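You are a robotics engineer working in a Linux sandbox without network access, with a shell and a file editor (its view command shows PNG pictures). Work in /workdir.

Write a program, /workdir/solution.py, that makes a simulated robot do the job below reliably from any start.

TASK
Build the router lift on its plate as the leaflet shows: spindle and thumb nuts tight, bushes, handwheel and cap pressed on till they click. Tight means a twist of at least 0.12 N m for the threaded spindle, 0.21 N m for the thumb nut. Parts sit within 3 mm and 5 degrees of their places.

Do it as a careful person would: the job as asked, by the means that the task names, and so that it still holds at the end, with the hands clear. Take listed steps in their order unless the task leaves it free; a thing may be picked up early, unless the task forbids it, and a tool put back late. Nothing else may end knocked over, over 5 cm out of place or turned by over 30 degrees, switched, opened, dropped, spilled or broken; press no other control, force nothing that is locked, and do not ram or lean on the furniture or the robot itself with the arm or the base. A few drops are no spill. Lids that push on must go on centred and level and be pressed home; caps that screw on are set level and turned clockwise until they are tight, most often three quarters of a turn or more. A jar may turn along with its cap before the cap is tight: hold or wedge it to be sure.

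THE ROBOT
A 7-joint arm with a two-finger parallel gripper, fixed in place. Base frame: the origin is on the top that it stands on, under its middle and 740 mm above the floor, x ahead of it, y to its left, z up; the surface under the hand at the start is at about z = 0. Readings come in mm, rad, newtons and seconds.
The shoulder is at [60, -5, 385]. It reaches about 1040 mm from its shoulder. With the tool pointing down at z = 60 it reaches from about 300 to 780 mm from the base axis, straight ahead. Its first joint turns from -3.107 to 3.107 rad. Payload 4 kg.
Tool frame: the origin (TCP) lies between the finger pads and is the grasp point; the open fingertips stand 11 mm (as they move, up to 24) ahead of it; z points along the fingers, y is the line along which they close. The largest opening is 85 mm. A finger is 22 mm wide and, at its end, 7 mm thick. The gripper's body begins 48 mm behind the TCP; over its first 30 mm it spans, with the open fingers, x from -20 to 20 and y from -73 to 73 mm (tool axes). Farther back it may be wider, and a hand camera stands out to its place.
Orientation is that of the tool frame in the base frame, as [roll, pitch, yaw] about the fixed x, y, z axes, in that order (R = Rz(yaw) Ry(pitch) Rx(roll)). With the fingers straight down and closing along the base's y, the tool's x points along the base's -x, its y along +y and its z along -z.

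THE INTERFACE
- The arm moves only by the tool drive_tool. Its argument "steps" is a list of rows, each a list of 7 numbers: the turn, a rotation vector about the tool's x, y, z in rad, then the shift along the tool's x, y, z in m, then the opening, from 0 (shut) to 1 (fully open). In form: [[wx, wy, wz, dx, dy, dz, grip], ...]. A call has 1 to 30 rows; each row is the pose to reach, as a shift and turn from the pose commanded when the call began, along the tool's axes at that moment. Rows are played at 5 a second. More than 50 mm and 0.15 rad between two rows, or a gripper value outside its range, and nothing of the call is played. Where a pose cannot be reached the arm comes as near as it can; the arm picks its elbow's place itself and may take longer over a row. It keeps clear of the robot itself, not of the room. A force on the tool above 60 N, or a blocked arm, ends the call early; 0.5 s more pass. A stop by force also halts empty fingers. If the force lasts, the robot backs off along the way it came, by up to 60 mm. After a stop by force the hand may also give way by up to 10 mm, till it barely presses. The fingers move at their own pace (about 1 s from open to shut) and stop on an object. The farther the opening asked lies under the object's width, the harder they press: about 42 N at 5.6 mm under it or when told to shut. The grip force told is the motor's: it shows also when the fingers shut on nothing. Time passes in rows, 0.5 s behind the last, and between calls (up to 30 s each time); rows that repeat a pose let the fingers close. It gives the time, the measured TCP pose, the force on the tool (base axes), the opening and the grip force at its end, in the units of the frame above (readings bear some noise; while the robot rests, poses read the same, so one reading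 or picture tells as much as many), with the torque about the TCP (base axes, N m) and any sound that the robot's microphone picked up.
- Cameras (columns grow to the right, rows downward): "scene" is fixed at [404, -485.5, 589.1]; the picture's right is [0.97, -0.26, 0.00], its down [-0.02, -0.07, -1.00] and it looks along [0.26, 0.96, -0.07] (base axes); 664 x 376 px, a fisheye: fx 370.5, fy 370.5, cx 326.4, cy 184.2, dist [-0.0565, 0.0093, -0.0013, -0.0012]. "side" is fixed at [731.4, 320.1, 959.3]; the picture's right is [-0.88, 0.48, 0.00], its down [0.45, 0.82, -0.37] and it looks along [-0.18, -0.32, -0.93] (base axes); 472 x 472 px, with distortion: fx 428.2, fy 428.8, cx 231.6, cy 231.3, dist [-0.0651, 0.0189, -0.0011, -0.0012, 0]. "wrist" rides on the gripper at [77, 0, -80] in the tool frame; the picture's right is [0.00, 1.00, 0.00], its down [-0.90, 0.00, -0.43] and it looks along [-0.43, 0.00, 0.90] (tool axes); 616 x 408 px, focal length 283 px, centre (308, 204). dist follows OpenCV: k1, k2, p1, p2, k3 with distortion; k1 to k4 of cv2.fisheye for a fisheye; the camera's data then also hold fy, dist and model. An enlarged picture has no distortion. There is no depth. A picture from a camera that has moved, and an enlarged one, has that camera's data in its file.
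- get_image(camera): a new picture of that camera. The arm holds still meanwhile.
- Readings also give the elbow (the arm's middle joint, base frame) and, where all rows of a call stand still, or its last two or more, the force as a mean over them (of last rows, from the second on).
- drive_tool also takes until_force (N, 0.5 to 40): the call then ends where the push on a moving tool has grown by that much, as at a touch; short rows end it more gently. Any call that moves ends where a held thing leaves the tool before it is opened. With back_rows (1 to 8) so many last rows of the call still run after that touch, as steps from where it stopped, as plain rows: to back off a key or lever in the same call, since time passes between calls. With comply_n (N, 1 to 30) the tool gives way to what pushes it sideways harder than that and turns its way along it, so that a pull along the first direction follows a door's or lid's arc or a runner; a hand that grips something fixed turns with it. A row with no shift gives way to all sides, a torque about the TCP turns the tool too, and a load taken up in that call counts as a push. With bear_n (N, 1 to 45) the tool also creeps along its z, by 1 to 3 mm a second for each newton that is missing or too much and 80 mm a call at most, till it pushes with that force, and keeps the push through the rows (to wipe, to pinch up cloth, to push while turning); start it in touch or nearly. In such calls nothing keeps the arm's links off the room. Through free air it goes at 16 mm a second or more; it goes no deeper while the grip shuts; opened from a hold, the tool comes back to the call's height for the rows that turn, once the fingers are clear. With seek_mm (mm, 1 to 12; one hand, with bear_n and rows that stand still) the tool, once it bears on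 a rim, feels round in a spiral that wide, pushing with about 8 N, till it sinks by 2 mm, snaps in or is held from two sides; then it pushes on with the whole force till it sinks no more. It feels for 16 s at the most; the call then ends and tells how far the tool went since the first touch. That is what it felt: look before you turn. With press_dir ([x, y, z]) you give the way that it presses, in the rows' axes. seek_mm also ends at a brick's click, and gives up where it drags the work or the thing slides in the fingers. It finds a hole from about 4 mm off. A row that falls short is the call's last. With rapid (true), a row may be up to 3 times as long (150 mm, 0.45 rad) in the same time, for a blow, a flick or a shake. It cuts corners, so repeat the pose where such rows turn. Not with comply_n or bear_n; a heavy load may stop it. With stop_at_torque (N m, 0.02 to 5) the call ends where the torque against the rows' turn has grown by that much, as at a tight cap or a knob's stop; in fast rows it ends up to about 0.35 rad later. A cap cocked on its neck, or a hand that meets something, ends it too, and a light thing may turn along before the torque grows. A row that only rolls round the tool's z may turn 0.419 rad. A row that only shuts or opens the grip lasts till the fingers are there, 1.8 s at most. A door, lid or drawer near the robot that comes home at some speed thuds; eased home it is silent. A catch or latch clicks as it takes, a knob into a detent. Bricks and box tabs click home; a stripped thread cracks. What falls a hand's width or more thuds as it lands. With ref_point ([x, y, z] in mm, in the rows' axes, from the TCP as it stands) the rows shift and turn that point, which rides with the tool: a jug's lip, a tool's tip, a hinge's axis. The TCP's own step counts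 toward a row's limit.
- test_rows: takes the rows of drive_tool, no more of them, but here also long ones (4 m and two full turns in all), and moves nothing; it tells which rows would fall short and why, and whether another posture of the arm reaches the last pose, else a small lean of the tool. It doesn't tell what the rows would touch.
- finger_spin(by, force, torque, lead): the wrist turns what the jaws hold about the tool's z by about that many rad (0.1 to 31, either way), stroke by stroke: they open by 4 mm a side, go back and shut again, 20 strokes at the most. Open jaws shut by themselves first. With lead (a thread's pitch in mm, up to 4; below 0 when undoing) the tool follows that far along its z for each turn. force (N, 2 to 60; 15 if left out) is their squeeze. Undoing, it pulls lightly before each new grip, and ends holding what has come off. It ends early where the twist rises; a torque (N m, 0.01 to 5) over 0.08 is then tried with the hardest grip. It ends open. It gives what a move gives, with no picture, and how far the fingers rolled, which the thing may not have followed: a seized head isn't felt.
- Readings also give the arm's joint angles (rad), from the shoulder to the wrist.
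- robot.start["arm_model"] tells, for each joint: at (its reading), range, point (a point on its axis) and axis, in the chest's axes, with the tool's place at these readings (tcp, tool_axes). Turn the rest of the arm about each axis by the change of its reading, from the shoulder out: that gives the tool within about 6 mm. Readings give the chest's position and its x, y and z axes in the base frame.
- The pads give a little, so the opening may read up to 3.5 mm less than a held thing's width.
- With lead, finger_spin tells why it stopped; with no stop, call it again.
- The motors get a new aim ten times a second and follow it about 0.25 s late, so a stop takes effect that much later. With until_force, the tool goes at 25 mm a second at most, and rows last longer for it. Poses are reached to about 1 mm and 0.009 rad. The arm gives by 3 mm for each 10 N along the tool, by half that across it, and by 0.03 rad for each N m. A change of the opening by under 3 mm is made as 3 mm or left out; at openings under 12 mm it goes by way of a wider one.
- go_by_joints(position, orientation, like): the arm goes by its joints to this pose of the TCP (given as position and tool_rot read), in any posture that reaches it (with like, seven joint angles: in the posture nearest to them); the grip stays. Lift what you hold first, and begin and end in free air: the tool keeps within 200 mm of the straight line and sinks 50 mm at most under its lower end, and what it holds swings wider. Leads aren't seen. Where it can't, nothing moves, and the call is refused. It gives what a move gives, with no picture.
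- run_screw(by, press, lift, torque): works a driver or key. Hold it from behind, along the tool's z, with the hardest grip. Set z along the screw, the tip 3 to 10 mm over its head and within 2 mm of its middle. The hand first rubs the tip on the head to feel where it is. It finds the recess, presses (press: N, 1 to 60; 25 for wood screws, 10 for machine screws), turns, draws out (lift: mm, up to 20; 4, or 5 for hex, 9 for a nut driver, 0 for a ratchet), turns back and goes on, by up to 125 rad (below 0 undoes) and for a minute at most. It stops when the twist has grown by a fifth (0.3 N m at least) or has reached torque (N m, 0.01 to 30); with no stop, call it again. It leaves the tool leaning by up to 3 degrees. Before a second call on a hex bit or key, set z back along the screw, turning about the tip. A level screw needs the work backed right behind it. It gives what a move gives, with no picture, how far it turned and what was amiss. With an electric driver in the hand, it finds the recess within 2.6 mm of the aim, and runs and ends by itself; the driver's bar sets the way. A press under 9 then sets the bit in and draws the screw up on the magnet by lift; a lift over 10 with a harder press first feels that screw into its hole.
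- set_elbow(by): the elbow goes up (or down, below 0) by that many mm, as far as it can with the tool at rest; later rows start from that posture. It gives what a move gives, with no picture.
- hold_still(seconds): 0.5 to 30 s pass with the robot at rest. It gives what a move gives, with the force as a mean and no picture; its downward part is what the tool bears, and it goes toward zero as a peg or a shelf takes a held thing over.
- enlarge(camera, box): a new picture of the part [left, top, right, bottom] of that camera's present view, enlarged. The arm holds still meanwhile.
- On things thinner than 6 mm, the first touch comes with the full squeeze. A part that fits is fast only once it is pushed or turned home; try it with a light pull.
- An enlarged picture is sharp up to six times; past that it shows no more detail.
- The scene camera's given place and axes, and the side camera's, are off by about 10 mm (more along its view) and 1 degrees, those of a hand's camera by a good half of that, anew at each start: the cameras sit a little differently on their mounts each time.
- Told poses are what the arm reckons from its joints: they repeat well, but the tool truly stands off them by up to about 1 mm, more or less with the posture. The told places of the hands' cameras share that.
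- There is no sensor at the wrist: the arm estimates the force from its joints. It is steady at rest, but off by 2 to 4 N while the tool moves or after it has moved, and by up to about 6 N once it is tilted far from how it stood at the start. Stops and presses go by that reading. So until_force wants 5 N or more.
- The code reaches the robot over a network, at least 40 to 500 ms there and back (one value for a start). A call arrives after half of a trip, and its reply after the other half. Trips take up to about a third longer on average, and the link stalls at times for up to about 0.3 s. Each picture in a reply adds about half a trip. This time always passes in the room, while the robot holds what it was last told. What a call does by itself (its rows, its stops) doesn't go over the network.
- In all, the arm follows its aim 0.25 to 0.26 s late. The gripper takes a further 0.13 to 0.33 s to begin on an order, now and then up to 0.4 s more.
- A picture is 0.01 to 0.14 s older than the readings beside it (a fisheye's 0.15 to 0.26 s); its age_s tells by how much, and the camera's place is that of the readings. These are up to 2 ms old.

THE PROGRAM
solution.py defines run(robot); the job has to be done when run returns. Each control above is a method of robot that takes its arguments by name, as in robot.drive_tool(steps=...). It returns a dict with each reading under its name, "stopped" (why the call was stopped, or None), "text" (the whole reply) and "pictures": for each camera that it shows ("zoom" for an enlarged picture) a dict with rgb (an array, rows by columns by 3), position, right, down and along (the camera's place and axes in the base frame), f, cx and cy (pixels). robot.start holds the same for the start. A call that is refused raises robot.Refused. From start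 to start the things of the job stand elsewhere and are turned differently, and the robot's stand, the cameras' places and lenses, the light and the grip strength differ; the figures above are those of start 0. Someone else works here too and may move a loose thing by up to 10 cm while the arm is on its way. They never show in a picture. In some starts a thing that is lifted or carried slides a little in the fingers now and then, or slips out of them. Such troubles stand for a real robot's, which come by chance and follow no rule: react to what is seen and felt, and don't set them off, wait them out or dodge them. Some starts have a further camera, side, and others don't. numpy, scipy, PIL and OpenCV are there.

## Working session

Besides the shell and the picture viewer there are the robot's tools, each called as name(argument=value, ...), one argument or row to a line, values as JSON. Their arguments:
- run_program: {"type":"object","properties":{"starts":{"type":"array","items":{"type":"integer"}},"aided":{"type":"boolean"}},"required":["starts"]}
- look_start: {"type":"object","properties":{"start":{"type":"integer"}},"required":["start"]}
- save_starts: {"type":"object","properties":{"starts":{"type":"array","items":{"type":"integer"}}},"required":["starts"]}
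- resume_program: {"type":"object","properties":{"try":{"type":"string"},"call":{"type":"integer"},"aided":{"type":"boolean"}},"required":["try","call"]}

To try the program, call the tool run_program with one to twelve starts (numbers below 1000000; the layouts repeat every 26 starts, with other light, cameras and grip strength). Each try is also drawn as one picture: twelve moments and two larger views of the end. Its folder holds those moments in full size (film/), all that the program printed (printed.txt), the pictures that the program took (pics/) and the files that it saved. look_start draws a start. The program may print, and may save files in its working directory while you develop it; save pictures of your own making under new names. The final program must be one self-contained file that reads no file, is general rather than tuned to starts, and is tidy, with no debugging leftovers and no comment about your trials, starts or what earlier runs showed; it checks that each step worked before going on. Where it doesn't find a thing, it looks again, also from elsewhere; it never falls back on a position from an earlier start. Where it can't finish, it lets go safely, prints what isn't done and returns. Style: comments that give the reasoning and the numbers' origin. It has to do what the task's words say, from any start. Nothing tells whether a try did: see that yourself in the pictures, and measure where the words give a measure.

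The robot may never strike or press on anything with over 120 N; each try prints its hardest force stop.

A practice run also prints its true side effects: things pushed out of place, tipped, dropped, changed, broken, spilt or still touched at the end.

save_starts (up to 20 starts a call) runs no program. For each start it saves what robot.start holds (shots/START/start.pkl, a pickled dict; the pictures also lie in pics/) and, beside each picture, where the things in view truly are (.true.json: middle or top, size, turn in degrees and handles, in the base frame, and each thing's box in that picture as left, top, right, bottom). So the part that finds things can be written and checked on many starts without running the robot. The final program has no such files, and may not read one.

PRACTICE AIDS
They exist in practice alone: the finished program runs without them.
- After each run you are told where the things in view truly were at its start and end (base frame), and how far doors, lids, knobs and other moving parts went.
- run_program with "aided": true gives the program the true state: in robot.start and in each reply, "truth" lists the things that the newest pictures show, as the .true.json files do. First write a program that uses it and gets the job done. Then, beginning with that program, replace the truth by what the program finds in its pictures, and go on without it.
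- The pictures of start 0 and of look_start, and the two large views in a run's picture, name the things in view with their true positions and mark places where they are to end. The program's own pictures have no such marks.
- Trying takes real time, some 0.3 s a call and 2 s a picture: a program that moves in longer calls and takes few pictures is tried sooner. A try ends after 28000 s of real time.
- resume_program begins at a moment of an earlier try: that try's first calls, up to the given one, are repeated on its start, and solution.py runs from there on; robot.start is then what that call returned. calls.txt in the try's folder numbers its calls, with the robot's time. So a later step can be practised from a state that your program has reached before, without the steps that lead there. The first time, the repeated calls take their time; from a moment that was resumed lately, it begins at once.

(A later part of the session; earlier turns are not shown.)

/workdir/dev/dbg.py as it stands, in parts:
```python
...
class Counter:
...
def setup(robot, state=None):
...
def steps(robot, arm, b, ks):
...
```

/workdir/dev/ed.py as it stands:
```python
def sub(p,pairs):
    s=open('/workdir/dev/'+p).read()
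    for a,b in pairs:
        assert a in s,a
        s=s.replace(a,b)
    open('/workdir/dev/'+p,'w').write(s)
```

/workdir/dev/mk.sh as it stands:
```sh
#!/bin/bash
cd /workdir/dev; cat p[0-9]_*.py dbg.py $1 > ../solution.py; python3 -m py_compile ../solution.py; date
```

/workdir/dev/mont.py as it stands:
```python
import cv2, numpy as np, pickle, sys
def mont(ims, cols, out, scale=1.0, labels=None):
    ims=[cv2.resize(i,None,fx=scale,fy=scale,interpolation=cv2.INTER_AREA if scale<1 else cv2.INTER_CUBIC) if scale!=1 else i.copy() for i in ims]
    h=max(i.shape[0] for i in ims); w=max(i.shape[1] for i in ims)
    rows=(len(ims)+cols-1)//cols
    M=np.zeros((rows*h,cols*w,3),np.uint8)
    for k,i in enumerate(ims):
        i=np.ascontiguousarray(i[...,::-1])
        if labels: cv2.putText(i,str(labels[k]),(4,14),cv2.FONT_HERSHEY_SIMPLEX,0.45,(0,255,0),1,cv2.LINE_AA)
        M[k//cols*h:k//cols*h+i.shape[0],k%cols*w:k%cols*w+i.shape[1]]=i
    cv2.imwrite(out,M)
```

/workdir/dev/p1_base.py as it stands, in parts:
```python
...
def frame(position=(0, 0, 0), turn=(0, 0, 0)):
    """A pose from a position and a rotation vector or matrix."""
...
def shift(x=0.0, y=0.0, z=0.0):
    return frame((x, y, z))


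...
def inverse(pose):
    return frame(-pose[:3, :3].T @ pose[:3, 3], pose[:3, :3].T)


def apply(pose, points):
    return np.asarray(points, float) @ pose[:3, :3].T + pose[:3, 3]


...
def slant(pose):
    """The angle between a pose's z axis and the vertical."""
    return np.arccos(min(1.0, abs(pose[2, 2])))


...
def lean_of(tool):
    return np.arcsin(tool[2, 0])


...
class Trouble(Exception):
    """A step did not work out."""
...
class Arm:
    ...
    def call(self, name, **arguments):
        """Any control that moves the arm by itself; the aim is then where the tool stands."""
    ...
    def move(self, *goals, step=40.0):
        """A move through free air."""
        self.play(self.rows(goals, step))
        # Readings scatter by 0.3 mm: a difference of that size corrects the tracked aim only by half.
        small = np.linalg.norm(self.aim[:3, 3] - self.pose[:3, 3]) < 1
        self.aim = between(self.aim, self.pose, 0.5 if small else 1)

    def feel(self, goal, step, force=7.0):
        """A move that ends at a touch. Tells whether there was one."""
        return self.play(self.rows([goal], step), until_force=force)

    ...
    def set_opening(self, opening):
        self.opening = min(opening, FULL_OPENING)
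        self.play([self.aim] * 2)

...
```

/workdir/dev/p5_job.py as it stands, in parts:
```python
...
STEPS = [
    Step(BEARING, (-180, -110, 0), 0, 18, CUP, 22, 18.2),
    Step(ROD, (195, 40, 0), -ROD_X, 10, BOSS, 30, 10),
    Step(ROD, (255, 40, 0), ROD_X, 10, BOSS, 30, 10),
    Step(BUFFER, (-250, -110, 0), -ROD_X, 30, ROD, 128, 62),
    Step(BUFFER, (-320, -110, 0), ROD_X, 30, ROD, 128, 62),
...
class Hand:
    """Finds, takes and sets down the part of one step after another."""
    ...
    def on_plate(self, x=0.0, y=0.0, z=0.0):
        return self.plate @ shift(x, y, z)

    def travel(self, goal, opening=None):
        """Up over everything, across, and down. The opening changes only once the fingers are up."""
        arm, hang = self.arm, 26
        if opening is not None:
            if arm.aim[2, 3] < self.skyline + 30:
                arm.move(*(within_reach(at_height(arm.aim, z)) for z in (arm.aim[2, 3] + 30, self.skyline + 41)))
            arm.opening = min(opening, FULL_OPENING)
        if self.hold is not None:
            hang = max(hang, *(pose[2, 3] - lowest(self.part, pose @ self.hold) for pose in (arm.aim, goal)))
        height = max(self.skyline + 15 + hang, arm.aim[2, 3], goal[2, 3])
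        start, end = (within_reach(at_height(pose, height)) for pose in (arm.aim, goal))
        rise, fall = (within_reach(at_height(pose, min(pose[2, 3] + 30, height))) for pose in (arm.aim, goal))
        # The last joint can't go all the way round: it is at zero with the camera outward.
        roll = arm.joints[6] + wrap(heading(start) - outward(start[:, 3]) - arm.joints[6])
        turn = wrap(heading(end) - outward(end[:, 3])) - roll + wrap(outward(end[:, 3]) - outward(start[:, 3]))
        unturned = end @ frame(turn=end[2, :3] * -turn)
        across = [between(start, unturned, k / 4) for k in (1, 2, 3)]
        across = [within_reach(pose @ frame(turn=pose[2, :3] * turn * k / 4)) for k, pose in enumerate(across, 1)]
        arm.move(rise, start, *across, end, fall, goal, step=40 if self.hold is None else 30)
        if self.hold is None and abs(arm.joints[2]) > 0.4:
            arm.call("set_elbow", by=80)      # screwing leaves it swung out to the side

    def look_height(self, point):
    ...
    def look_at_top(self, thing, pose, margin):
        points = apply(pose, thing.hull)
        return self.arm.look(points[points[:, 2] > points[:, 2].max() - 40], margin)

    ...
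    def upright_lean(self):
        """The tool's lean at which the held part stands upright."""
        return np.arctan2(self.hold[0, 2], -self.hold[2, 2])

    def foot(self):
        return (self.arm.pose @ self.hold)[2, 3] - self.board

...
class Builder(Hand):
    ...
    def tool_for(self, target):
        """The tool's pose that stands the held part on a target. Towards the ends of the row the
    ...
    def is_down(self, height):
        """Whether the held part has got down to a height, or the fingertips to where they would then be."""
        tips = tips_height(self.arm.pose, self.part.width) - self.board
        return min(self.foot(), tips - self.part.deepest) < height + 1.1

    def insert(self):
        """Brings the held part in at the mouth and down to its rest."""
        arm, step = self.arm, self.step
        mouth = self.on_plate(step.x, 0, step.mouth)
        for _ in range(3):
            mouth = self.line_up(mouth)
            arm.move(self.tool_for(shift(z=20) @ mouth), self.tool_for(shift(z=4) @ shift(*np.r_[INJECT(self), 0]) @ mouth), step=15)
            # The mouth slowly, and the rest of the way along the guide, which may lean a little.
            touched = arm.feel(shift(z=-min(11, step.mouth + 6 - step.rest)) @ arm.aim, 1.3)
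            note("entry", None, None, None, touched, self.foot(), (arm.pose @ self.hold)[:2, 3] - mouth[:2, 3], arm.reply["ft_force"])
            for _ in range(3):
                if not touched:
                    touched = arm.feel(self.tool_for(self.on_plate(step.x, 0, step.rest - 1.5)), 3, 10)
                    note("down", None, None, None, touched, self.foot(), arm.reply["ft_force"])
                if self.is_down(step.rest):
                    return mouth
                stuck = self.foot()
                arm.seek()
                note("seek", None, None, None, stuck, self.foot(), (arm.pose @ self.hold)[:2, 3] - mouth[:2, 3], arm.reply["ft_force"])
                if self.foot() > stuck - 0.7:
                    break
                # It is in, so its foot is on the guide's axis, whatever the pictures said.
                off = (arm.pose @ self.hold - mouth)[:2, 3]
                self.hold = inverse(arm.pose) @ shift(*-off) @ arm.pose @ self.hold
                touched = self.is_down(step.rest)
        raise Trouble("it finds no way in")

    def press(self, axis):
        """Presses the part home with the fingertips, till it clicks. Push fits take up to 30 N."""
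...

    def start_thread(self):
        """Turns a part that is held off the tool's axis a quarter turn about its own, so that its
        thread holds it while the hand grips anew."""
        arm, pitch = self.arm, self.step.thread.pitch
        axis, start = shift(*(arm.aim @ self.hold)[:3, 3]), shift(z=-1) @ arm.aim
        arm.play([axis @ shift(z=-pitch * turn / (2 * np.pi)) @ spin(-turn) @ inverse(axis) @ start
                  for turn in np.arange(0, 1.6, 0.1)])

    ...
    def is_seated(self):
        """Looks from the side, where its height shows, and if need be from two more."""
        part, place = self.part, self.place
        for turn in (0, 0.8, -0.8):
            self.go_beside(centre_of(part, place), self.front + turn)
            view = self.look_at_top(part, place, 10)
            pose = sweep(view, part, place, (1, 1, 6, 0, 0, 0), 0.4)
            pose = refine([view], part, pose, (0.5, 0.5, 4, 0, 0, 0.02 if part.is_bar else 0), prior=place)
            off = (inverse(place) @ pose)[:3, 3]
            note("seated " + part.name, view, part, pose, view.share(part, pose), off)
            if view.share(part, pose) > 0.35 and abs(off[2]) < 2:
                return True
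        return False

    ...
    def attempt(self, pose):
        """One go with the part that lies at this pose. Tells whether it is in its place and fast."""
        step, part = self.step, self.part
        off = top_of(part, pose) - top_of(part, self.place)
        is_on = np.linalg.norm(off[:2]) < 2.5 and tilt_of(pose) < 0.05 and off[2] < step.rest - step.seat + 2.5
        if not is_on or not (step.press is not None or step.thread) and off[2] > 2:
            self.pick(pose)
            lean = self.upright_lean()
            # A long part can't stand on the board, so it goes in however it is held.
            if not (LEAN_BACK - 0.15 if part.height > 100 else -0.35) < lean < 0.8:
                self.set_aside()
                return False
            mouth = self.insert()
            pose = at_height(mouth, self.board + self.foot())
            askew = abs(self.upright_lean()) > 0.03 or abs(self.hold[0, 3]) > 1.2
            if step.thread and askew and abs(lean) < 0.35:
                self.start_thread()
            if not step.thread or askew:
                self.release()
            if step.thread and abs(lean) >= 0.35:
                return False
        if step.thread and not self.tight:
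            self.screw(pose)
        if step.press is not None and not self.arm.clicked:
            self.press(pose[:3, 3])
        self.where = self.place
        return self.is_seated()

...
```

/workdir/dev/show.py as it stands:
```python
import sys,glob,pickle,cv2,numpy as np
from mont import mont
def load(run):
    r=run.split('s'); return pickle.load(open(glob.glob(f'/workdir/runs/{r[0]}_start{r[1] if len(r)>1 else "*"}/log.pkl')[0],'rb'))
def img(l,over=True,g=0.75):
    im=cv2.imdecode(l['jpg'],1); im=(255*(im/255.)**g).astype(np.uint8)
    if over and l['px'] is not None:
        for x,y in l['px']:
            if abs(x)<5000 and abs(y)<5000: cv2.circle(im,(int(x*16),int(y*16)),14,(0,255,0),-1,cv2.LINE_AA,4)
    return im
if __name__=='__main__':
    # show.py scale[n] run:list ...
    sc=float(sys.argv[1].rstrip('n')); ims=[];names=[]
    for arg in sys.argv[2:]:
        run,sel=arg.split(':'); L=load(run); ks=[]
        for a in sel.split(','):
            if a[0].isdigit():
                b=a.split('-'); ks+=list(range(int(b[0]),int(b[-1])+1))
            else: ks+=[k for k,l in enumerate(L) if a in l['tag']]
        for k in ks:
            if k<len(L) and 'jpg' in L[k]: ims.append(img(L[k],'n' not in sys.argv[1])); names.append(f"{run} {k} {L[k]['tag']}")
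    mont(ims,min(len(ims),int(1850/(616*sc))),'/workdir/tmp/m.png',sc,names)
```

View /workdir/tmp/m.png

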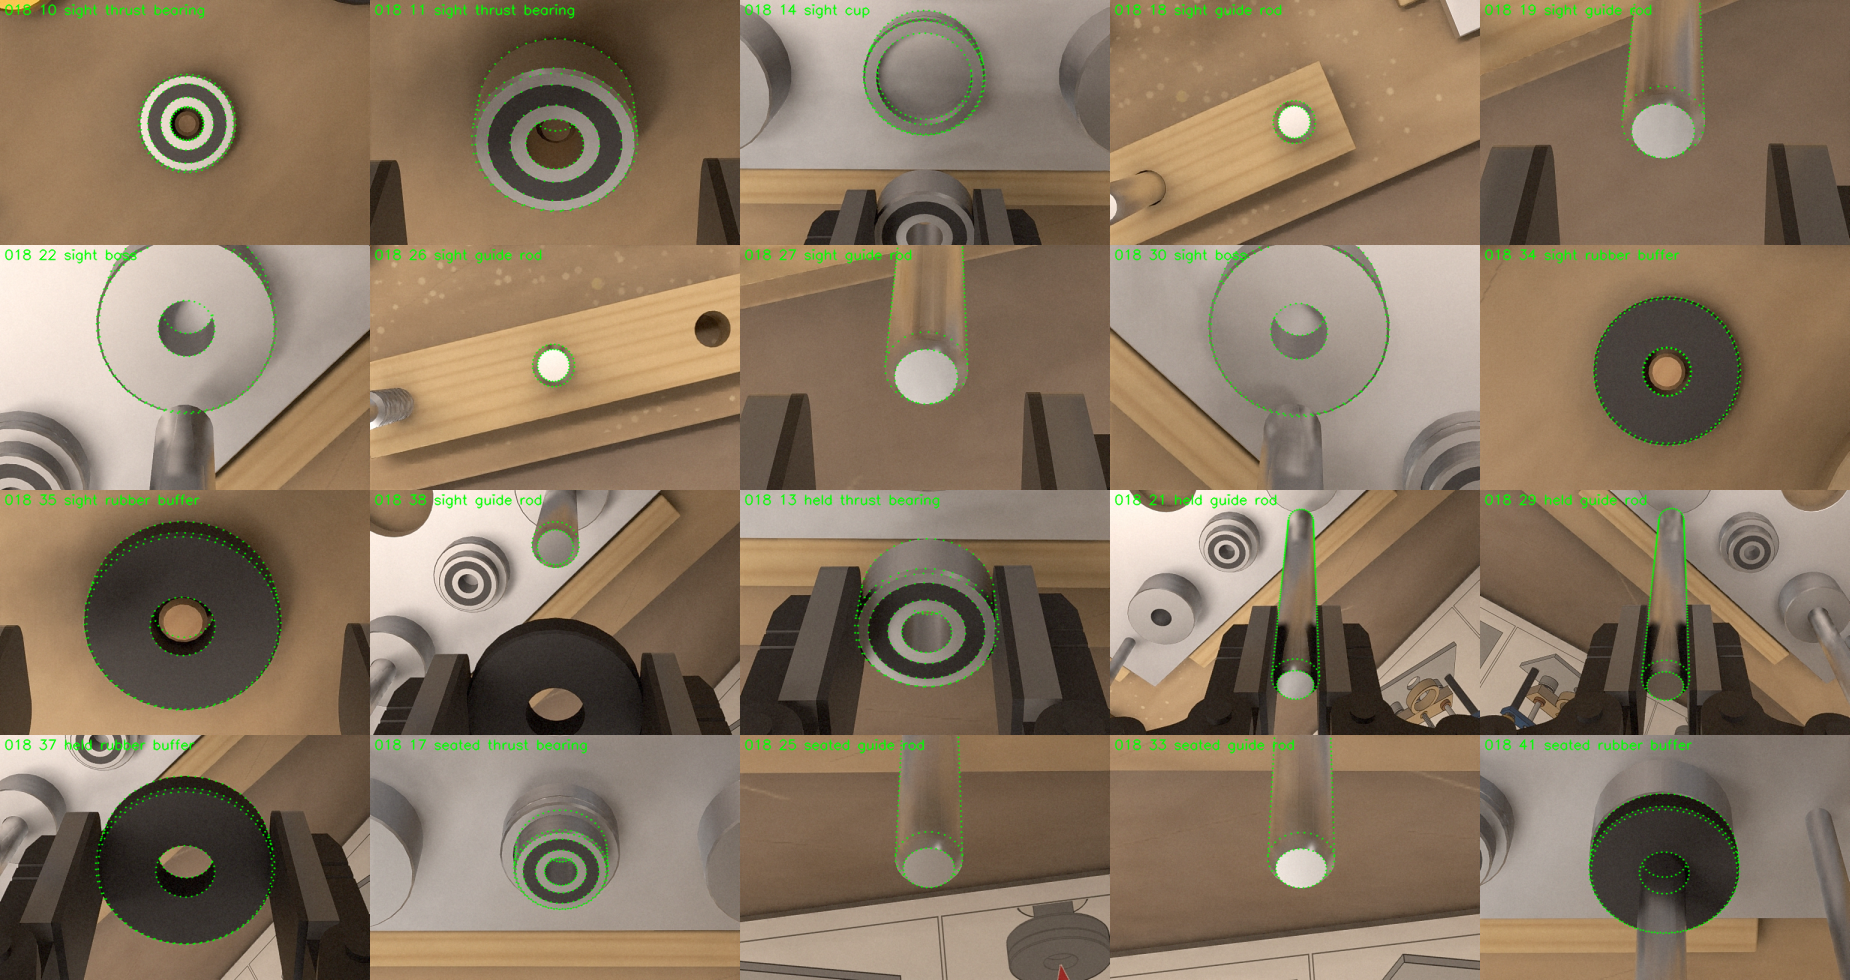

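```bash
cd /workdir/dev; python3 - <<'EOF'
from ed import sub
sub('p5_job.py',[
('''        if self.hold is None and abs(arm.joints[2]) > 0.4:
            arm.call("set_elbow", by=80)      # screwing leaves it swung out to the side
''',''),
('''            view = self.look_at_top(part, place, 10)
''','''            if abs(self.arm.joints[2]) > 0.4:
                self.arm.call("set_elbow", by=80)      # screwing leaves it swung out to the side
            view = self.look_at_top(part, place, 10)
'''),
('''            # The mouth slowly, and the rest of the way along the guide, which may lean a little.
''','''            # Slowly through the mouth, then faster.
'''),
("arm.feel(self.tool_for(self.on_plate(step.x, 0, step.rest - 1.5)), 3, 10)","arm.feel(shift(z=step.rest - 1.5 - self.foot()) @ arm.aim, 3, 10)"),
('''                # It is in, so its foot is on the guide's axis, whatever the pictures said.
                off = (arm.pose @ self.hold - mouth)[:2, 3]
                self.hold = inverse(arm.pose) @ shift(*-off) @ arm.pose @ self.hold
''',''),
('''                if self.foot() > stuck - 0.7:
                    break
                touched = self.is_down(step.rest)
''','''                touched = self.is_down(step.rest)
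                if not touched and self.foot() > stuck - 0.7:
                    break
'''),
("askew = abs(self.upright_lean()) > 0.03 or abs(self.hold[0, 3]) > 1.2","askew = slant(self.arm.aim) > 0.03 or np.linalg.norm((self.arm.aim - mouth)[:2, 3]) > 1.2"),
("self.start_thread()","self.start_thread(mouth)"),
("def start_thread(self):","def start_thread(self, mouth):"),
("axis, start = shift(*(arm.aim @ self.hold)[:3, 3]), shift","axis, start = shift(*mouth[:3, 3]), shift"),
])
EOF
cat > t9.py <<'EOF'
import os
START=int(os.getcwd().split('start')[-1].split('_')[0]) if 'start' in os.getcwd() else -1
def INJECT(b):
    if START!=4: return np.zeros(2)
    b.inj=getattr(b,'inj',0)+1; a=b.inj*2.4
    return 2.2*np.array([np.cos(a),np.sin(a)])
# step: (dx, dy in plate frame, extra rise, lean)
DROPS={5:{k:(3*np.cos(k*2.4),3*np.sin(k*2.4),0,0) for k in range(20)},
       6:{0:(25,-20,0,0.9),3:(30,30,5,0.6),6:(30,-25,0,0.9),12:(0,30,0,0.9),13:(-30,0,0,0.9),16:(30,20,0,0.9),18:(0,40,10,0.9),19:(0,40,0,0.9)},
       9:{1:(-30,-10,5,0.5),5:(10,-15,0,0),8:(30,-40,5,0.5),9:(-30,-50,0,0.5),11:(15,-12,0,0)},
       30:{7:(-25,25,0,1.2),12:(30,-25,25,1.2),15:(-10,30,10,1.0),17:(0,50,25,1.2),19:(0,40,25,1.2)}}.get(START,{})
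_pick=Hand.pick
def pick(self,pose):
    _pick(self,pose)
    k=[i for i,s in enumerate(STEPS) if s is self.step][0]
    if k in DROPS:
        dx,dy,dz,ln=DROPS.pop(k); a=self.arm; d=self.plate[:3,:3]@(dx,dy,dz)
        if ln: a.move(shift(z=dz+10)@a.aim)
        g=shift(*d)@a.aim if not ln else shift(d[0],d[1],0)@a.aim
        a.move(g)
        if ln:
            P=frame(apply(g@self.hold,(0,0,0)),g[:3,:3]) if self.part.height>100 else g
            a.move(P@frame(turn=(0,ln-lean_of(g) if self.part.height<100 else ln,0))@inverse(P)@g)
        a.set_opening(self.part.width+14); a.dropped=True
        raise Trouble('forced drop')
Hand.pick=pick
def run(robot):
    robot=Counter(robot)
    arm,b=setup(robot)
    steps(robot,arm,b,range(20))
EOF
./mk.sh t9.py
```

```text
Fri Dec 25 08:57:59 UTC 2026
```

run_program(
  starts=[0,1,2,4,5,6,8,9,11,30],
)

```text
start 0: the program ran to its end; ended at 1415 s after 429 calls; force stops 0; side effects: none; picture: runs/019_start0/film.png
truly, at the start (base frame, mm): lift carriage middle [657.0, -241.0, 31.0], turned 135.0 degrees; lift bridge middle [576.0, 53.0, 33.0], turned 135.0 degrees; thrust bearing middle [675.0, -102.0, 26.0], turned 135.0 degrees; brass collar middle [718.0, -60.0, 29.0], turned 135.0 degrees; scale ring middle [456.0, 202.0, 24.0], turned 135.0 degrees; guide rod middle [304.0, 57.0, 79.0], turned 135.0 degrees; rubber buffer middle [725.0, -152.0, 24.0], turned 135.0 degrees; pillar tube middle [354.0, 106.0, 74.0], turned 135.0 degrees; pillar washer middle [399.0, 152.0, 33.0], turned 135.0 degrees; guide rod middle [262.0, 99.0, 79.0], turned 135.0 degrees; rubber buffer middle [774.0, -201.0, 24.0], turned 135.0 degrees; pillar tube middle [311.0, 149.0, 74.0], turned 135.0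 degrees; pillar washer middle [357.0, 195.0, 33.0], turned 135.0 degrees; threaded spindle middle [219.0, 142.0, 92.0], turned 135.0 degrees; handwheel middle [403.0, 255.0, 37.0], turned 135.0 degrees; hub cap middle [350.0, 308.0, 28.0], turned 135.0 degrees
truly, at the end (base frame, mm): lift carriage middle [495.0, -28.0, 69.0], turned 134.0 degrees; lift bridge middle [470.0, -52.0, 142.0], turned 135.0 degrees; thrust bearing middle [469.0, -52.0, 44.0], turned -172.0 degrees; brass collar middle [470.0, -52.0, 146.0], turned -175.0 degrees; scale ring middle [470.0, -52.0, 160.0], turned 177.0 degrees; guide rod middle [512.0, -95.0, 89.0], turned 139.0 degrees; rubber buffer middle [512.0, -94.0, 54.0], turned 150.0 degrees; pillar tube middle [543.0, -127.0, 83.0], turned 114.0 degrees; pillar washer middle [543.0, -127.0, 149.0], turned 113.0 degrees; guide rod middle [428.0, -9.0, 89.0], turned -160.0 degrees; rubber buffer middle [427.0, -9.0, 54.0], turned -120.0 degrees; pillar tube middle [396.0, 23.0, 83.0], turned -165.0 degrees; pillar washer middle [396.0, 22.0, 149.0], turned -166.0 degrees; threaded spindle middle [470.0, -52.0, 112.0], turned 144.0 degrees; handwheel middle [470.0, -52.0, 183.0], turned 144.0 degrees; hub cap middle [470.0, -52.0, 204.0], turned 133.0 degrees
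DONE

start 1: the program ran to its end; ended at 1398 s after 422 calls; force stops 0; side effects: none; picture: runs/019_start1/film.png
truly, at the start (base frame, mm): lift carriage middle [728.0, -170.0, 31.0], turned 135.0 degrees; lift bridge middle [647.0, 124.0, 33.0], turned 135.0 degrees; thrust bearing middle [746.0, -32.0, 26.0], turned 135.0 degrees; brass collar middle [788.0, 11.0, 29.0], turned 135.0 degrees; scale ring middle [527.0, 272.0, 24.0], turned 135.0 degrees; guide rod middle [375.0, 127.0, 79.0], turned 135.0 degrees; rubber buffer middle [795.0, -81.0, 24.0], turned 135.0 degrees; pillar tube middle [424.0, 177.0, 74.0], turned 135.0 degrees; pillar washer middle [470.0, 223.0, 33.0], turned 135.0 degrees; guide rod middle [332.0, 170.0, 79.0], turned 135.0 degrees; rubber buffer middle [845.0, -131.0, 24.0], turned 135.0 degrees; pillar tube middle [382.0, 219.0, 74.0], turned 135.0 degrees; pillar washer middle [428.0, 265.0, 33.0], turned 135.0 degrees; threaded spindle middle [290.0, 212.0, 92.0], turned 135.0 degrees; handwheel middle [474.0, 325.0, 37.0], turned 135.0 degrees; hub cap middle [421.0, 378.0, 28.0], turned 135.0 degrees
truly, at the end (base frame, mm): lift carriage middle [566.0, 42.0, 69.0], turned 134.0 degrees; lift bridge middle [541.0, 18.0, 142.0], turned 135.0 degrees; thrust bearing middle [541.0, 18.0, 44.0], turned -179.0 degrees; brass collar middle [541.0, 18.0, 146.0], turned 178.0 degrees; scale ring middle [541.0, 18.0, 160.0], turned 173.0 degrees; guide rod middle [583.0, -25.0, 89.0], turned 111.0 degrees; rubber buffer middle [583.0, -25.0, 54.0], turned 141.0 degrees; pillar tube middle [614.0, -57.0, 83.0], turned 112.0 degrees; pillar washer middle [614.0, -57.0, 149.0], turned 112.0 degrees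; guide rod middle [499.0, 61.0, 89.0], turned -167.0 degrees; rubber buffer middle [499.0, 60.0, 54.0], turned -123.0 degrees; pillar tube middle [467.0, 93.0, 83.0], turned -165.0 degrees; pillar washer middle [466.0, 93.0, 149.0], turned -167.0 degrees; threaded spindle middle [541.0, 18.0, 112.0], turned 143.0 degrees; handwheel middle [541.0, 18.0, 183.0], turned 142.0 degrees; hub cap middle [541.0, 18.0, 204.0], turned 133.0 degrees
DONE

start 2: the program ran to its end; ended at 1468 s after 431 calls; force stops 0; side effects: none; picture: runs/019_start2/film.png
truly, at the start (base frame, mm): lift carriage middle [693.0, -134.0, 31.0], turned 135.0 degrees; lift bridge middle [612.0, 159.0, 33.0], turned 135.0 degrees; thrust bearing middle [711.0, 4.0, 26.0], turned 135.0 degrees; brass collar middle [753.0, 46.0, 29.0], turned 135.0 degrees; scale ring middle [491.0, 308.0, 24.0], turned 135.0 degrees; guide rod middle [339.0, 163.0, 79.0], turned 135.0 degrees; rubber buffer middle [760.0, -46.0, 24.0], turned 135.0 degrees; pillar tube middle [389.0, 212.0, 74.0], turned 135.0 degrees; pillar washer middle [435.0, 258.0, 33.0], turned 135.0 degrees; guide rod middle [297.0, 205.0, 79.0], turned 135.0 degrees; rubber buffer middle [810.0, -95.0, 24.0], turned 135.0 degrees; pillar tube middle [346.0, 255.0, 74.0], turned 135.0 degrees; pillar washer middle [392.0, 301.0, 33.0], turned 135.0 degrees; threaded spindle middle [254.0, 248.0, 92.0], turned 135.0 degrees; handwheel middle [438.0, 361.0, 37.0], turned 135.0 degrees; hub cap middle [385.0, 414.0, 28.0], turned 135.0 degrees
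truly, at the end (base frame, mm): lift carriage middle [530.0, 77.0, 69.0], turned 134.0 degrees; lift bridge middle [505.0, 53.0, 142.0], turned 135.0 degrees; thrust bearing middle [505.0, 53.0, 44.0], turned 179.0 degrees; brass collar middle [505.0, 53.0, 146.0], turned 177.0 degrees; scale ring middle [505.0, 53.0, 160.0], turned 169.0 degrees; guide rod middle [547.0, 10.0, 89.0], turned 104.0 degrees; rubber buffer middle [548.0, 10.0, 54.0], turned 135.0 degrees; pillar tube middle [579.0, -22.0, 83.0], turned 103.0 degrees; pillar washer middle [579.0, -22.0, 149.0], turned 101.0 degrees; guide rod middle [463.0, 96.0, 89.0], turned -170.0 degrees; rubber buffer middle [463.0, 95.0, 54.0], turned -123.0 degrees; pillar tube middle [431.0, 127.0, 83.0], turned -177.0 degrees; pillar washer middle [431.0, 127.0, 149.0], turned -176.0 degrees; threaded spindle middle [505.0, 53.0, 112.0], turned 130.0 degrees; handwheel middle [505.0, 53.0, 183.0], turned 136.0 degrees; hub cap middle [505.0, 53.0, 204.0], turned 128.0 degrees
DONE

start 4: the program ran to its end; ended at 2559 s after 1179 calls; force stops 1, the hardest at 79 N; side effects: none; picture: runs/019_start4/film.png
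truly, at the start (base frame, mm): lift carriage middle [728.0, -170.0, 31.0], turned 135.0 degrees; lift bridge middle [647.0, 124.0, 33.0], turned 135.0 degrees; thrust bearing middle [746.0, -32.0, 26.0], turned 135.0 degrees; brass collar middle [788.0, 11.0, 29.0], turned 135.0 degrees; scale ring middle [527.0, 272.0, 24.0], turned 135.0 degrees; guide rod middle [375.0, 127.0, 79.0], turned 135.0 degrees; rubber buffer middle [795.0, -81.0, 24.0], turned 135.0 degrees; pillar tube middle [424.0, 177.0, 74.0], turned 135.0 degrees; pillar washer middle [470.0, 223.0, 33.0], turned 135.0 degrees; guide rod middle [332.0, 170.0, 79.0], turned 135.0 degrees; rubber buffer middle [845.0, -131.0, 24.0], turned 135.0 degrees; pillar tube middle [382.0, 219.0, 74.0], turned 135.0 degrees; pillar washer middle [428.0, 265.0, 33.0], turned 135.0 degrees; threaded spindle middle [290.0, 212.0, 92.0], turned 135.0 degrees; handwheel middle [474.0, 325.0, 37.0], turned 135.0 degrees; hub cap middle [421.0, 378.0, 28.0], turned 135.0 degrees
truly, at the end (base frame, mm): lift carriage middle [728.0, -170.0, 31.0], turned 135.0 degrees; lift bridge middle [647.0, 124.0, 33.0], turned 135.0 degrees; thrust bearing middle [512.0, -5.0, 35.0], turned -178.0 degrees; brass collar middle [788.0, 11.0, 29.0], turned 135.0 degrees; scale ring middle [527.0, 272.0, 24.0], turned 135.0 degrees; guide rod middle [375.0, 127.0, 79.0], turned 135.0 degrees; rubber buffer middle [795.0, -81.0, 24.0], turned 135.0 degrees; pillar tube middle [424.0, 177.0, 74.0], turned 135.0 degrees; pillar washer middle [470.0, 223.0, 33.0], turned 135.0 degrees; guide rod middle [332.0, 170.0, 79.0], turned 135.0 degrees; rubber buffer middle [845.0, -131.0, 24.0], turned 135.0 degrees; pillar tube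 middle [382.0, 219.0, 74.0], turned 135.0 degrees; pillar washer middle [428.0, 265.0, 33.0], turned 135.0 degrees; threaded spindle middle [290.0, 212.0, 92.0], turned 135.0 degrees; handwheel middle [474.0, 325.0, 37.0], turned 135.0 degrees; hub cap middle [421.0, 378.0, 28.0], turned 135.0 degrees
FAILED 0 thrust bearing the arm stopped: stopped in row 11: the arm was blocked (upper arm on something outside); the commanded pose is now the measured one

start 5: the program ran to its end; ended at 2392 s after 1073 calls; force stops 0; side effects: none; picture: runs/019_start5/film.png
truly, at the start (base frame, mm): lift carriage middle [728.0, -241.0, 31.0], turned 135.0 degrees; lift bridge middle [647.0, 53.0, 33.0], turned 135.0 degrees; thrust bearing middle [746.0, -103.0, 26.0], turned 135.0 degrees; brass collar middle [788.0, -60.0, 29.0], turned 135.0 degrees; scale ring middle [527.0, 202.0, 24.0], turned 135.0 degrees; guide rod middle [375.0, 57.0, 79.0], turned 135.0 degrees; rubber buffer middle [795.0, -152.0, 24.0], turned 135.0 degrees; pillar tube middle [424.0, 106.0, 74.0], turned 135.0 degrees; pillar washer middle [470.0, 152.0, 33.0], turned 135.0 degrees; guide rod middle [332.0, 99.0, 79.0], turned 135.0 degrees; rubber buffer middle [845.0, -202.0, 24.0], turned 135.0 degrees; pillar tube middle [382.0, 148.0, 74.0], turned 135.0 degrees; pillar washer middle [428.0, 194.0, 33.0], turned 135.0 degrees; threaded spindle middle [290.0, 141.0, 92.0], turned 135.0 degrees; handwheel middle [474.0, 255.0, 37.0], turned 135.0 degrees; hub cap middle [421.0, 308.0, 28.0], turned 135.0 degrees
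truly, at the end (base frame, mm): lift carriage middle [728.0, -241.0, 31.0], turned 135.0 degrees; lift bridge middle [647.0, 53.0, 33.0], turned 135.0 degrees; thrust bearing middle [741.0, -98.0, 30.0], turned 126.0 degrees; brass collar middle [788.0, -60.0, 29.0], turned 135.0 degrees; scale ring middle [527.0, 202.0, 24.0], turned 135.0 degrees; guide rod middle [375.0, 57.0, 79.0], turned 135.0 degrees; rubber buffer middle [795.0, -152.0, 24.0], turned 135.0 degrees; pillar tube middle [424.0, 106.0, 74.0], turned 135.0 degrees; pillar washer middle [470.0, 152.0, 33.0], turned 135.0 degrees; guide rod middle [332.0, 99.0, 79.0], turned 135.0 degrees; rubber buffer middle [845.0, -202.0, 24.0], turned 135.0 degrees; pillar tube middle [382.0, 148.0, 74.0], turned 135.0 degrees; pillar washer middle [428.0, 194.0, 33.0], turned 135.0 degrees; threaded spindle middle [290.0, 141.0, 92.0], turned 135.0 degrees; handwheel middle [474.0, 255.0, 37.0], turned 135.0 degrees; hub cap middle [421.0, 308.0, 28.0], turned 135.0 degrees
FAILED 0 thrust bearing the arm stopped: out of reach

start 6: the program ran to its end; ended at 1747 s after 652 calls; force stops 0; side effects: none; picture: runs/019_start6/film.png
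truly, at the start (base frame, mm): lift carriage middle [728.0, -170.0, 31.0], turned 135.0 degrees; lift bridge middle [647.0, 124.0, 33.0], turned 135.0 degrees; thrust bearing middle [746.0, -32.0, 26.0], turned 135.0 degrees; brass collar middle [788.0, 11.0, 29.0], turned 135.0 degrees; scale ring middle [527.0, 272.0, 24.0], turned 135.0 degrees; guide rod middle [375.0, 127.0, 79.0], turned 135.0 degrees; rubber buffer middle [795.0, -81.0, 24.0], turned 135.0 degrees; pillar tube middle [424.0, 177.0, 74.0], turned 135.0 degrees; pillar washer middle [470.0, 223.0, 33.0], turned 135.0 degrees; guide rod middle [332.0, 170.0, 79.0], turned 135.0 degrees; rubber buffer middle [845.0, -131.0, 24.0], turned 135.0 degrees; pillar tube middle [382.0, 219.0, 74.0], turned 135.0 degrees; pillar washer middle [428.0, 265.0, 33.0], turned 135.0 degrees; threaded spindle middle [290.0, 212.0, 92.0], turned 135.0 degrees; handwheel middle [474.0, 325.0, 37.0], turned 135.0 degrees; hub cap middle [421.0, 378.0, 28.0], turned 135.0 degrees
truly, at the end (base frame, mm): lift carriage middle [566.0, 42.0, 69.0], turned 135.0 degrees; lift bridge middle [541.0, 17.0, 143.0], turned 135.0 degrees; thrust bearing middle [541.0, 17.0, 44.0], turned 167.0 degrees; brass collar middle [541.0, 17.0, 147.0], turned -163.0 degrees; scale ring middle [527.0, 272.0, 24.0], turned 135.0 degrees; guide rod middle [584.0, -25.0, 89.0], turned 116.0 degrees; rubber buffer middle [584.0, -26.0, 54.0], turned 101.0 degrees; pillar tube middle [614.0, -57.0, 84.0], turned 110.0 degrees; pillar washer middle [525.0, 214.0, 21.0], turned 141.0 degrees; guide rod middle [499.0, 59.0, 89.0], turned -156.0 degrees; rubber buffer middle [498.0, 59.0, 54.0], turned -126.0 degrees; pillar tube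 middle [467.0, 91.0, 84.0], turned -169.0 degrees; pillar washer middle [428.0, 265.0, 33.0], turned 135.0 degrees; threaded spindle middle [541.0, 17.0, 112.0], turned 144.0 degrees; handwheel middle [474.0, 325.0, 37.0], turned 135.0 degrees; hub cap middle [421.0, 378.0, 28.0], turned 135.0 degrees
FAILED 13 pillar washer the arm stopped: out of reach

start 8: the program ran to its end; ended at 1571 s after 442 calls; force stops 0; side effects: none; picture: runs/019_start8/film.png
truly, at the start (base frame, mm): lift carriage middle [728.0, -240.0, 31.0], turned 135.0 degrees; lift bridge middle [647.0, 53.0, 33.0], turned 135.0 degrees; thrust bearing middle [746.0, -102.0, 26.0], turned 135.0 degrees; brass collar middle [788.0, -60.0, 29.0], turned 135.0 degrees; scale ring middle [527.0, 202.0, 24.0], turned 135.0 degrees; guide rod middle [375.0, 57.0, 79.0], turned 135.0 degrees; rubber buffer middle [796.0, -152.0, 24.0], turned 135.0 degrees; pillar tube middle [424.0, 106.0, 74.0], turned 135.0 degrees; pillar washer middle [470.0, 152.0, 33.0], turned 135.0 degrees; guide rod middle [332.0, 99.0, 79.0], turned 135.0 degrees; rubber buffer middle [845.0, -201.0, 24.0], turned 135.0 degrees; pillar tube middle [382.0, 149.0, 74.0], turned 135.0 degrees; pillar washer middle [428.0, 195.0, 33.0], turned 135.0 degrees; threaded spindle middle [290.0, 142.0, 92.0], turned 135.0 degrees; handwheel middle [474.0, 255.0, 37.0], turned 135.0 degrees; hub cap middle [421.0, 308.0, 28.0], turned 135.0 degrees
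truly, at the end (base frame, mm): lift carriage middle [566.0, -30.0, 69.0], turned 135.0 degrees; lift bridge middle [542.0, -54.0, 142.0], turned 135.0 degrees; thrust bearing middle [541.0, -54.0, 44.0], turned -172.0 degrees; brass collar middle [541.0, -54.0, 146.0], turned -176.0 degrees; scale ring middle [541.0, -54.0, 160.0], turned 180.0 degrees; guide rod middle [583.0, -96.0, 89.0], turned 128.0 degrees; rubber buffer middle [584.0, -96.0, 54.0], turned 154.0 degrees; pillar tube middle [615.0, -129.0, 83.0], turned 116.0 degrees; pillar washer middle [615.0, -128.0, 149.0], turned 112.0 degrees; guide rod middle [498.0, -11.0, 89.0], turned -127.0 degrees; rubber buffer middle [499.0, -12.0, 54.0], turned -114.0 degrees; pillar tube middle [467.0, 20.0, 83.0], turned -159.0 degrees; pillar washer middle [466.0, 20.0, 149.0], turned -157.0 degrees; threaded spindle middle [541.0, -54.0, 112.0], turned 154.0 degrees; handwheel middle [541.0, -54.0, 183.0], turned 148.0 degrees; hub cap middle [541.0, -54.0, 204.0], turned 139.0 degrees
DONE

start 9: the program ran to its end; ended at 2104 s after 586 calls; force stops 0; side effects: none; picture: runs/019_start9/film.png
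truly, at the start (base frame, mm): lift carriage middle [728.0, -170.0, 31.0], turned 135.0 degrees; lift bridge middle [647.0, 124.0, 33.0], turned 135.0 degrees; thrust bearing middle [746.0, -32.0, 26.0], turned 135.0 degrees; brass collar middle [788.0, 11.0, 29.0], turned 135.0 degrees; scale ring middle [527.0, 272.0, 24.0], turned 135.0 degrees; guide rod middle [375.0, 127.0, 79.0], turned 135.0 degrees; rubber buffer middle [796.0, -81.0, 24.0], turned 135.0 degrees; pillar tube middle [424.0, 177.0, 74.0], turned 135.0 degrees; pillar washer middle [470.0, 223.0, 33.0], turned 135.0 degrees; guide rod middle [332.0, 170.0, 79.0], turned 135.0 degrees; rubber buffer middle [845.0, -130.0, 24.0], turned 135.0 degrees; pillar tube middle [382.0, 219.0, 74.0], turned 135.0 degrees; pillar washer middle [428.0, 265.0, 33.0], turned 135.0 degrees; threaded spindle middle [290.0, 212.0, 92.0], turned 135.0 degrees; handwheel middle [474.0, 325.0, 37.0], turned 135.0 degrees; hub cap middle [421.0, 378.0, 28.0], turned 135.0 degrees
truly, at the end (base frame, mm): lift carriage middle [728.0, -170.0, 31.0], turned 135.0 degrees; lift bridge middle [647.0, 124.0, 33.0], turned 135.0 degrees; thrust bearing middle [542.0, 17.0, 44.0], turned -176.0 degrees; brass collar middle [788.0, 11.0, 29.0], turned 135.0 degrees; scale ring middle [527.0, 272.0, 24.0], turned 135.0 degrees; guide rod middle [375.0, 127.0, 79.0], turned 135.0 degrees; rubber buffer middle [796.0, -81.0, 24.0], turned 135.0 degrees; pillar tube middle [424.0, 177.0, 74.0], turned 135.0 degrees; pillar washer middle [470.0, 223.0, 33.0], turned 135.0 degrees; guide rod middle [332.0, 170.0, 79.0], turned 135.0 degrees; rubber buffer middle [845.0, -130.0, 24.0], turned 135.0 degrees; pillar tube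 middle [382.0, 219.0, 74.0], turned 135.0 degrees; pillar washer middle [428.0, 265.0, 33.0], turned 135.0 degrees; threaded spindle middle [290.0, 212.0, 92.0], turned 135.0 degrees; handwheel middle [474.0, 325.0, 37.0], turned 135.0 degrees; hub cap middle [421.0, 378.0, 28.0], turned 135.0 degrees
FAILED 1 guide rod it is nowhere to be seen

start 11: the program ran to its end; ended at 1446 s after 437 calls; force stops 0; side effects: none; picture: runs/019_start11/film.png
truly, at the start (base frame, mm): lift carriage middle [728.0, -170.0, 31.0], turned 135.0 degrees; lift bridge middle [647.0, 124.0, 33.0], turned 135.0 degrees; thrust bearing middle [746.0, -32.0, 26.0], turned 135.0 degrees; brass collar middle [788.0, 11.0, 29.0], turned 135.0 degrees; scale ring middle [527.0, 272.0, 24.0], turned 135.0 degrees; guide rod middle [375.0, 127.0, 79.0], turned 135.0 degrees; rubber buffer middle [796.0, -81.0, 24.0], turned 135.0 degrees; pillar tube middle [424.0, 177.0, 74.0], turned 135.0 degrees; pillar washer middle [470.0, 223.0, 33.0], turned 135.0 degrees; guide rod middle [332.0, 170.0, 79.0], turned 135.0 degrees; rubber buffer middle [845.0, -130.0, 24.0], turned 135.0 degrees; pillar tube middle [382.0, 219.0, 74.0], turned 135.0 degrees; pillar washer middle [428.0, 265.0, 33.0], turned 135.0 degrees; threaded spindle middle [290.0, 212.0, 92.0], turned 135.0 degrees; handwheel middle [474.0, 325.0, 37.0], turned 135.0 degrees; hub cap middle [421.0, 378.0, 28.0], turned 135.0 degrees
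truly, at the end (base frame, mm): lift carriage middle [566.0, 43.0, 69.0], turned 134.0 degrees; lift bridge middle [541.0, 19.0, 142.0], turned 135.0 degrees; thrust bearing middle [541.0, 19.0, 44.0], turned -178.0 degrees; brass collar middle [541.0, 19.0, 146.0], turned 179.0 degrees; scale ring middle [541.0, 19.0, 160.0], turned 172.0 degrees; guide rod middle [583.0, -25.0, 89.0], turned 110.0 degrees; rubber buffer middle [584.0, -25.0, 54.0], turned 139.0 degrees; pillar tube middle [614.0, -57.0, 83.0], turned 110.0 degrees; pillar washer middle [615.0, -56.0, 149.0], turned 114.0 degrees; guide rod middle [500.0, 62.0, 89.0], turned -166.0 degrees; rubber buffer middle [499.0, 61.0, 54.0], turned -127.0 degrees; pillar tube middle [467.0, 93.0, 83.0], turned -169.0 degrees; pillar washer middle [467.0, 93.0, 149.0], turned -170.0 degrees; threaded spindle middle [541.0, 19.0, 112.0], turned 143.0 degrees; handwheel middle [541.0, 19.0, 183.0], turned 142.0 degrees; hub cap middle [541.0, 19.0, 204.0], turned 126.0 degrees
DONE

start 30: the program ran to its end; ended at 1290 s after 509 calls; force stops 0; side effects: rl collar on the floor; picture: runs/019_start30/film.png
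truly, at the start (base frame, mm): lift carriage middle [728.0, -170.0, 31.0], turned 135.0 degrees; lift bridge middle [647.0, 124.0, 33.0], turned 135.0 degrees; thrust bearing middle [746.0, -32.0, 26.0], turned 135.0 degrees; brass collar middle [788.0, 11.0, 29.0], turned 135.0 degrees; scale ring middle [527.0, 272.0, 24.0], turned 135.0 degrees; guide rod middle [375.0, 127.0, 79.0], turned 135.0 degrees; rubber buffer middle [795.0, -81.0, 24.0], turned 135.0 degrees; pillar tube middle [424.0, 177.0, 74.0], turned 135.0 degrees; pillar washer middle [470.0, 223.0, 33.0], turned 135.0 degrees; guide rod middle [332.0, 170.0, 79.0], turned 135.0 degrees; rubber buffer middle [845.0, -131.0, 24.0], turned 135.0 degrees; pillar tube middle [382.0, 219.0, 74.0], turned 135.0 degrees; pillar washer middle [428.0, 265.0, 33.0], turned 135.0 degrees; threaded spindle middle [290.0, 212.0, 92.0], turned 135.0 degrees; handwheel middle [474.0, 325.0, 37.0], turned 135.0 degrees; hub cap middle [421.0, 378.0, 28.0], turned 135.0 degrees
truly, at the end (base frame, mm): lift carriage middle [565.0, 42.0, 69.0], turned 135.0 degrees; lift bridge middle [541.0, 17.0, 143.0], turned 135.0 degrees; thrust bearing middle [541.0, 18.0, 44.0], turned -178.0 degrees; brass collar middle [790.0, 249.0, -729.0], turned 45.0 degrees; scale ring middle [527.0, 272.0, 24.0], turned 135.0 degrees; guide rod middle [583.0, -25.0, 89.0], turned 113.0 degrees; rubber buffer middle [583.0, -25.0, 54.0], turned 139.0 degrees; pillar tube middle [615.0, -57.0, 84.0], turned 109.0 degrees; pillar washer middle [470.0, 223.0, 33.0], turned 135.0 degrees; guide rod middle [498.0, 60.0, 89.0], turned -179.0 degrees; rubber buffer middle [498.0, 60.0, 54.0], turned -126.0 degrees; pillar tube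 middle [467.0, 91.0, 84.0], turned -168.0 degrees; pillar washer middle [428.0, 265.0, 33.0], turned 135.0 degrees; threaded spindle middle [541.0, 18.0, 112.0], turned 143.0 degrees; handwheel middle [474.0, 325.0, 37.0], turned 135.0 degrees; hub cap middle [421.0, 378.0, 28.0], turned 135.0 degrees
FAILED 12 brass collar it is nowhere to be seen
```

```bash
cd /workdir/dev; cat > lg.sh <<'EOF'
#!/bin/bash
# lg.sh 019_start4 from count : compact log
grep -v "calib\|^STATE" /workdir/runs/$1/log.txt | sed 's/\[[-0-9., ]*\]$/&/; s/; the commanded pose is now the measured one//; s/  */ /g' | awk -v a="$2" 'f||index($0,a){f=1;print}' | head -${3:-40} | cut -c1-${4:-150}
EOF
chmod +x lg.sh; for s in 0 1 2 8 11; do echo "== $s"; grep -n "TROUBLE\|seek\|patch\|beside\|above" ../runs/019_start$s/log.txt | cut -c1-140; done; echo; ./lg.sh 019_start4 "STEP 0" 26; echo; ./lg.sh 019_start5 "STEP 0" 22
```

```text
== 0
75:[64] c145 seek 58.867 42.993 [-2.899  0.972] [ 4.4 -9.6  6.5]
90:[75] c170 seek 59.107 42.402 [0.289 0.035] [ 0.1 -1.3  3.2]
== 1
== 2
38:[32] c72 seek 25.932 25.147 [1.02  0.128] [1.9 1.9 6. ]
41:[34] c74 seek 25.354 24.629 [-1.309 -0.133] [-0.9  0.5  4.8]
44:[36] c76 seek 24.538 24.042 [-1.253 -0.673] [2.8 0.5 5.6]
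== 8
20:[16] c36 seek 20.939 17.935 [ 0.062 -0.856] [6.1 5.5 4.1]
77:[64] c145 seek 60.337 42.663 [-1.55  0.3 ] [1.1 0.3 2.7]
90:[74] c168 seek 59.286 43.546 [-0.811 -1.51 ] [ 2.2  0.6 10.6]
102:[83] c191 seek 61.161 59.44 [ 1.356 -0.368] [0.9 1.7 7.4]
105:[85] c193 seek 59.365 57.944 [ 1.195 -1.346] [1.1 0.7 5.8]
108:[87] c195 seek 58.036 56.968 [ 0.17  -1.843] [-0.1 -0.2  7.6]
== 11
220:TROUBLE the arm stopped: stopped in row 5: the held thing left the tool; the commanded pose is now the measured one
221:[175] c402 patch [0.9  0.9  0.89]
222:[176] c404 above 0.361
223:[177] c406 above 0.41
224:[178] c408 beside [0.461 0.412] [  3.267 -55.552  60.306] 0.29
225:[179] c410 above 0.559
226:[180] c412 beside [1.545 1.147] [  0.104  -0.597 164.577] 0.003

STEP 0 thrust bearing call 22 t 35.2 real 0
[10] c24 sight thrust bearing 0.852 [-0.31 0.864 0.169]
[11] c26 sight thrust bearing 0.94 [ 0.012 -0.035 0.095]
[12] c29 gripped 25.1 37.0 0.0 6.45
 <30 drive_tool> stopped in row 5: the held thing left the tool [-0.03, 1.251, 0.054, 0.737, -0.051, 1.154, 0.028]
TROUBLE the arm stopped: stopped in row 5: the held thing left the tool
[13] c35 patch [1.19 1.14 1.06]
[14] c37 above 0.848
[15] c39 beside [1.398] [-180.861 -108.939 6.789] 0.01
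[16] c41 sight thrust bearing 0.937 [-0.399 0.127 0.898]
[17] c44 gripped 25.1 36.4 0.0 6.45
 <46 drive_tool> heard: thud [-0.159, 0.703, -0.23, 1.78, 0.244, 0.688, 0.581]
 <46 drive_tool> stopped in row 15: the held thing left the tool [-0.159, 0.703, -0.23, 1.78, 0.244, 0.688, 0.581]
TROUBLE the arm stopped: stopped in row 15: the held thing left the tool
[18] c51 patch [1.08 1.07 1.06]
[19] c53 above 0.856
[20] c55 beside [0.287] [72.226 38.512 46.606] 1.567
[21] c57 above 0.61
[22] c59 beside [0.475] [30.879 43.148 44.958] 1.722
[23] c61 above 0.219
[24] c63 patch [1.24 1.23 1.01]
[25] c65 patch [1.32 1.18 1.12]
[26] c67 patch [1.46 1.31 1.04]
[27] c69 patch [1.65 1.46 1.46]
[28] c71 patch [1.28 1.17 1.17]
[29] c73 patch [1.25 1.21 1.2 ]

STEP 0 thrust bearing call 22 t 35.8 real 0
[10] c24 sight thrust bearing 0.861 [-0.514 1.3 0.145]
[11] c26 sight thrust bearing 0.956 [-0.229 0.25 0.019]
[12] c29 gripped 25.5 45.7 0.0 6.45
TROUBLE forced drop
[13] c37 patch [1.13 1.08 1.05]
[14] c39 above 0.601
[15] c41 beside [0.609] [-180.336 -170.387 14.029] 0.096
[16] c43 above 0.232
[17] c45 above 0.159
[18] c47 patch [1.11 1.1 1.06]
[19] c49 patch [1.26 1.08 1.07]
[20] c51 patch [1.32 1.26 1.25]
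[21] c53 patch [1.25 1.17 1.14]
[22] c55 patch [1.12 1.12 1.09]
[23] c57 patch [1.13 1.06 0.98]
[24] c59 patch [1.22 1.09 1.09]
[25] c61 patch [1.31 1.3 1.29]
[26] c63 above 0.233
[27] c65 above 0.756
[28] c67 beside [0.983] [-133.542 -33.361 10.395] 1.615
[29] c69 above 0.508
```

```bash
cd /workdir/dev; python3 show.py 0.6 019s4:13,18,19,20,21 019s5:13,14,16,17,27 019s11:175,177,180 019s8:83,84
```

```text
(no output)
```

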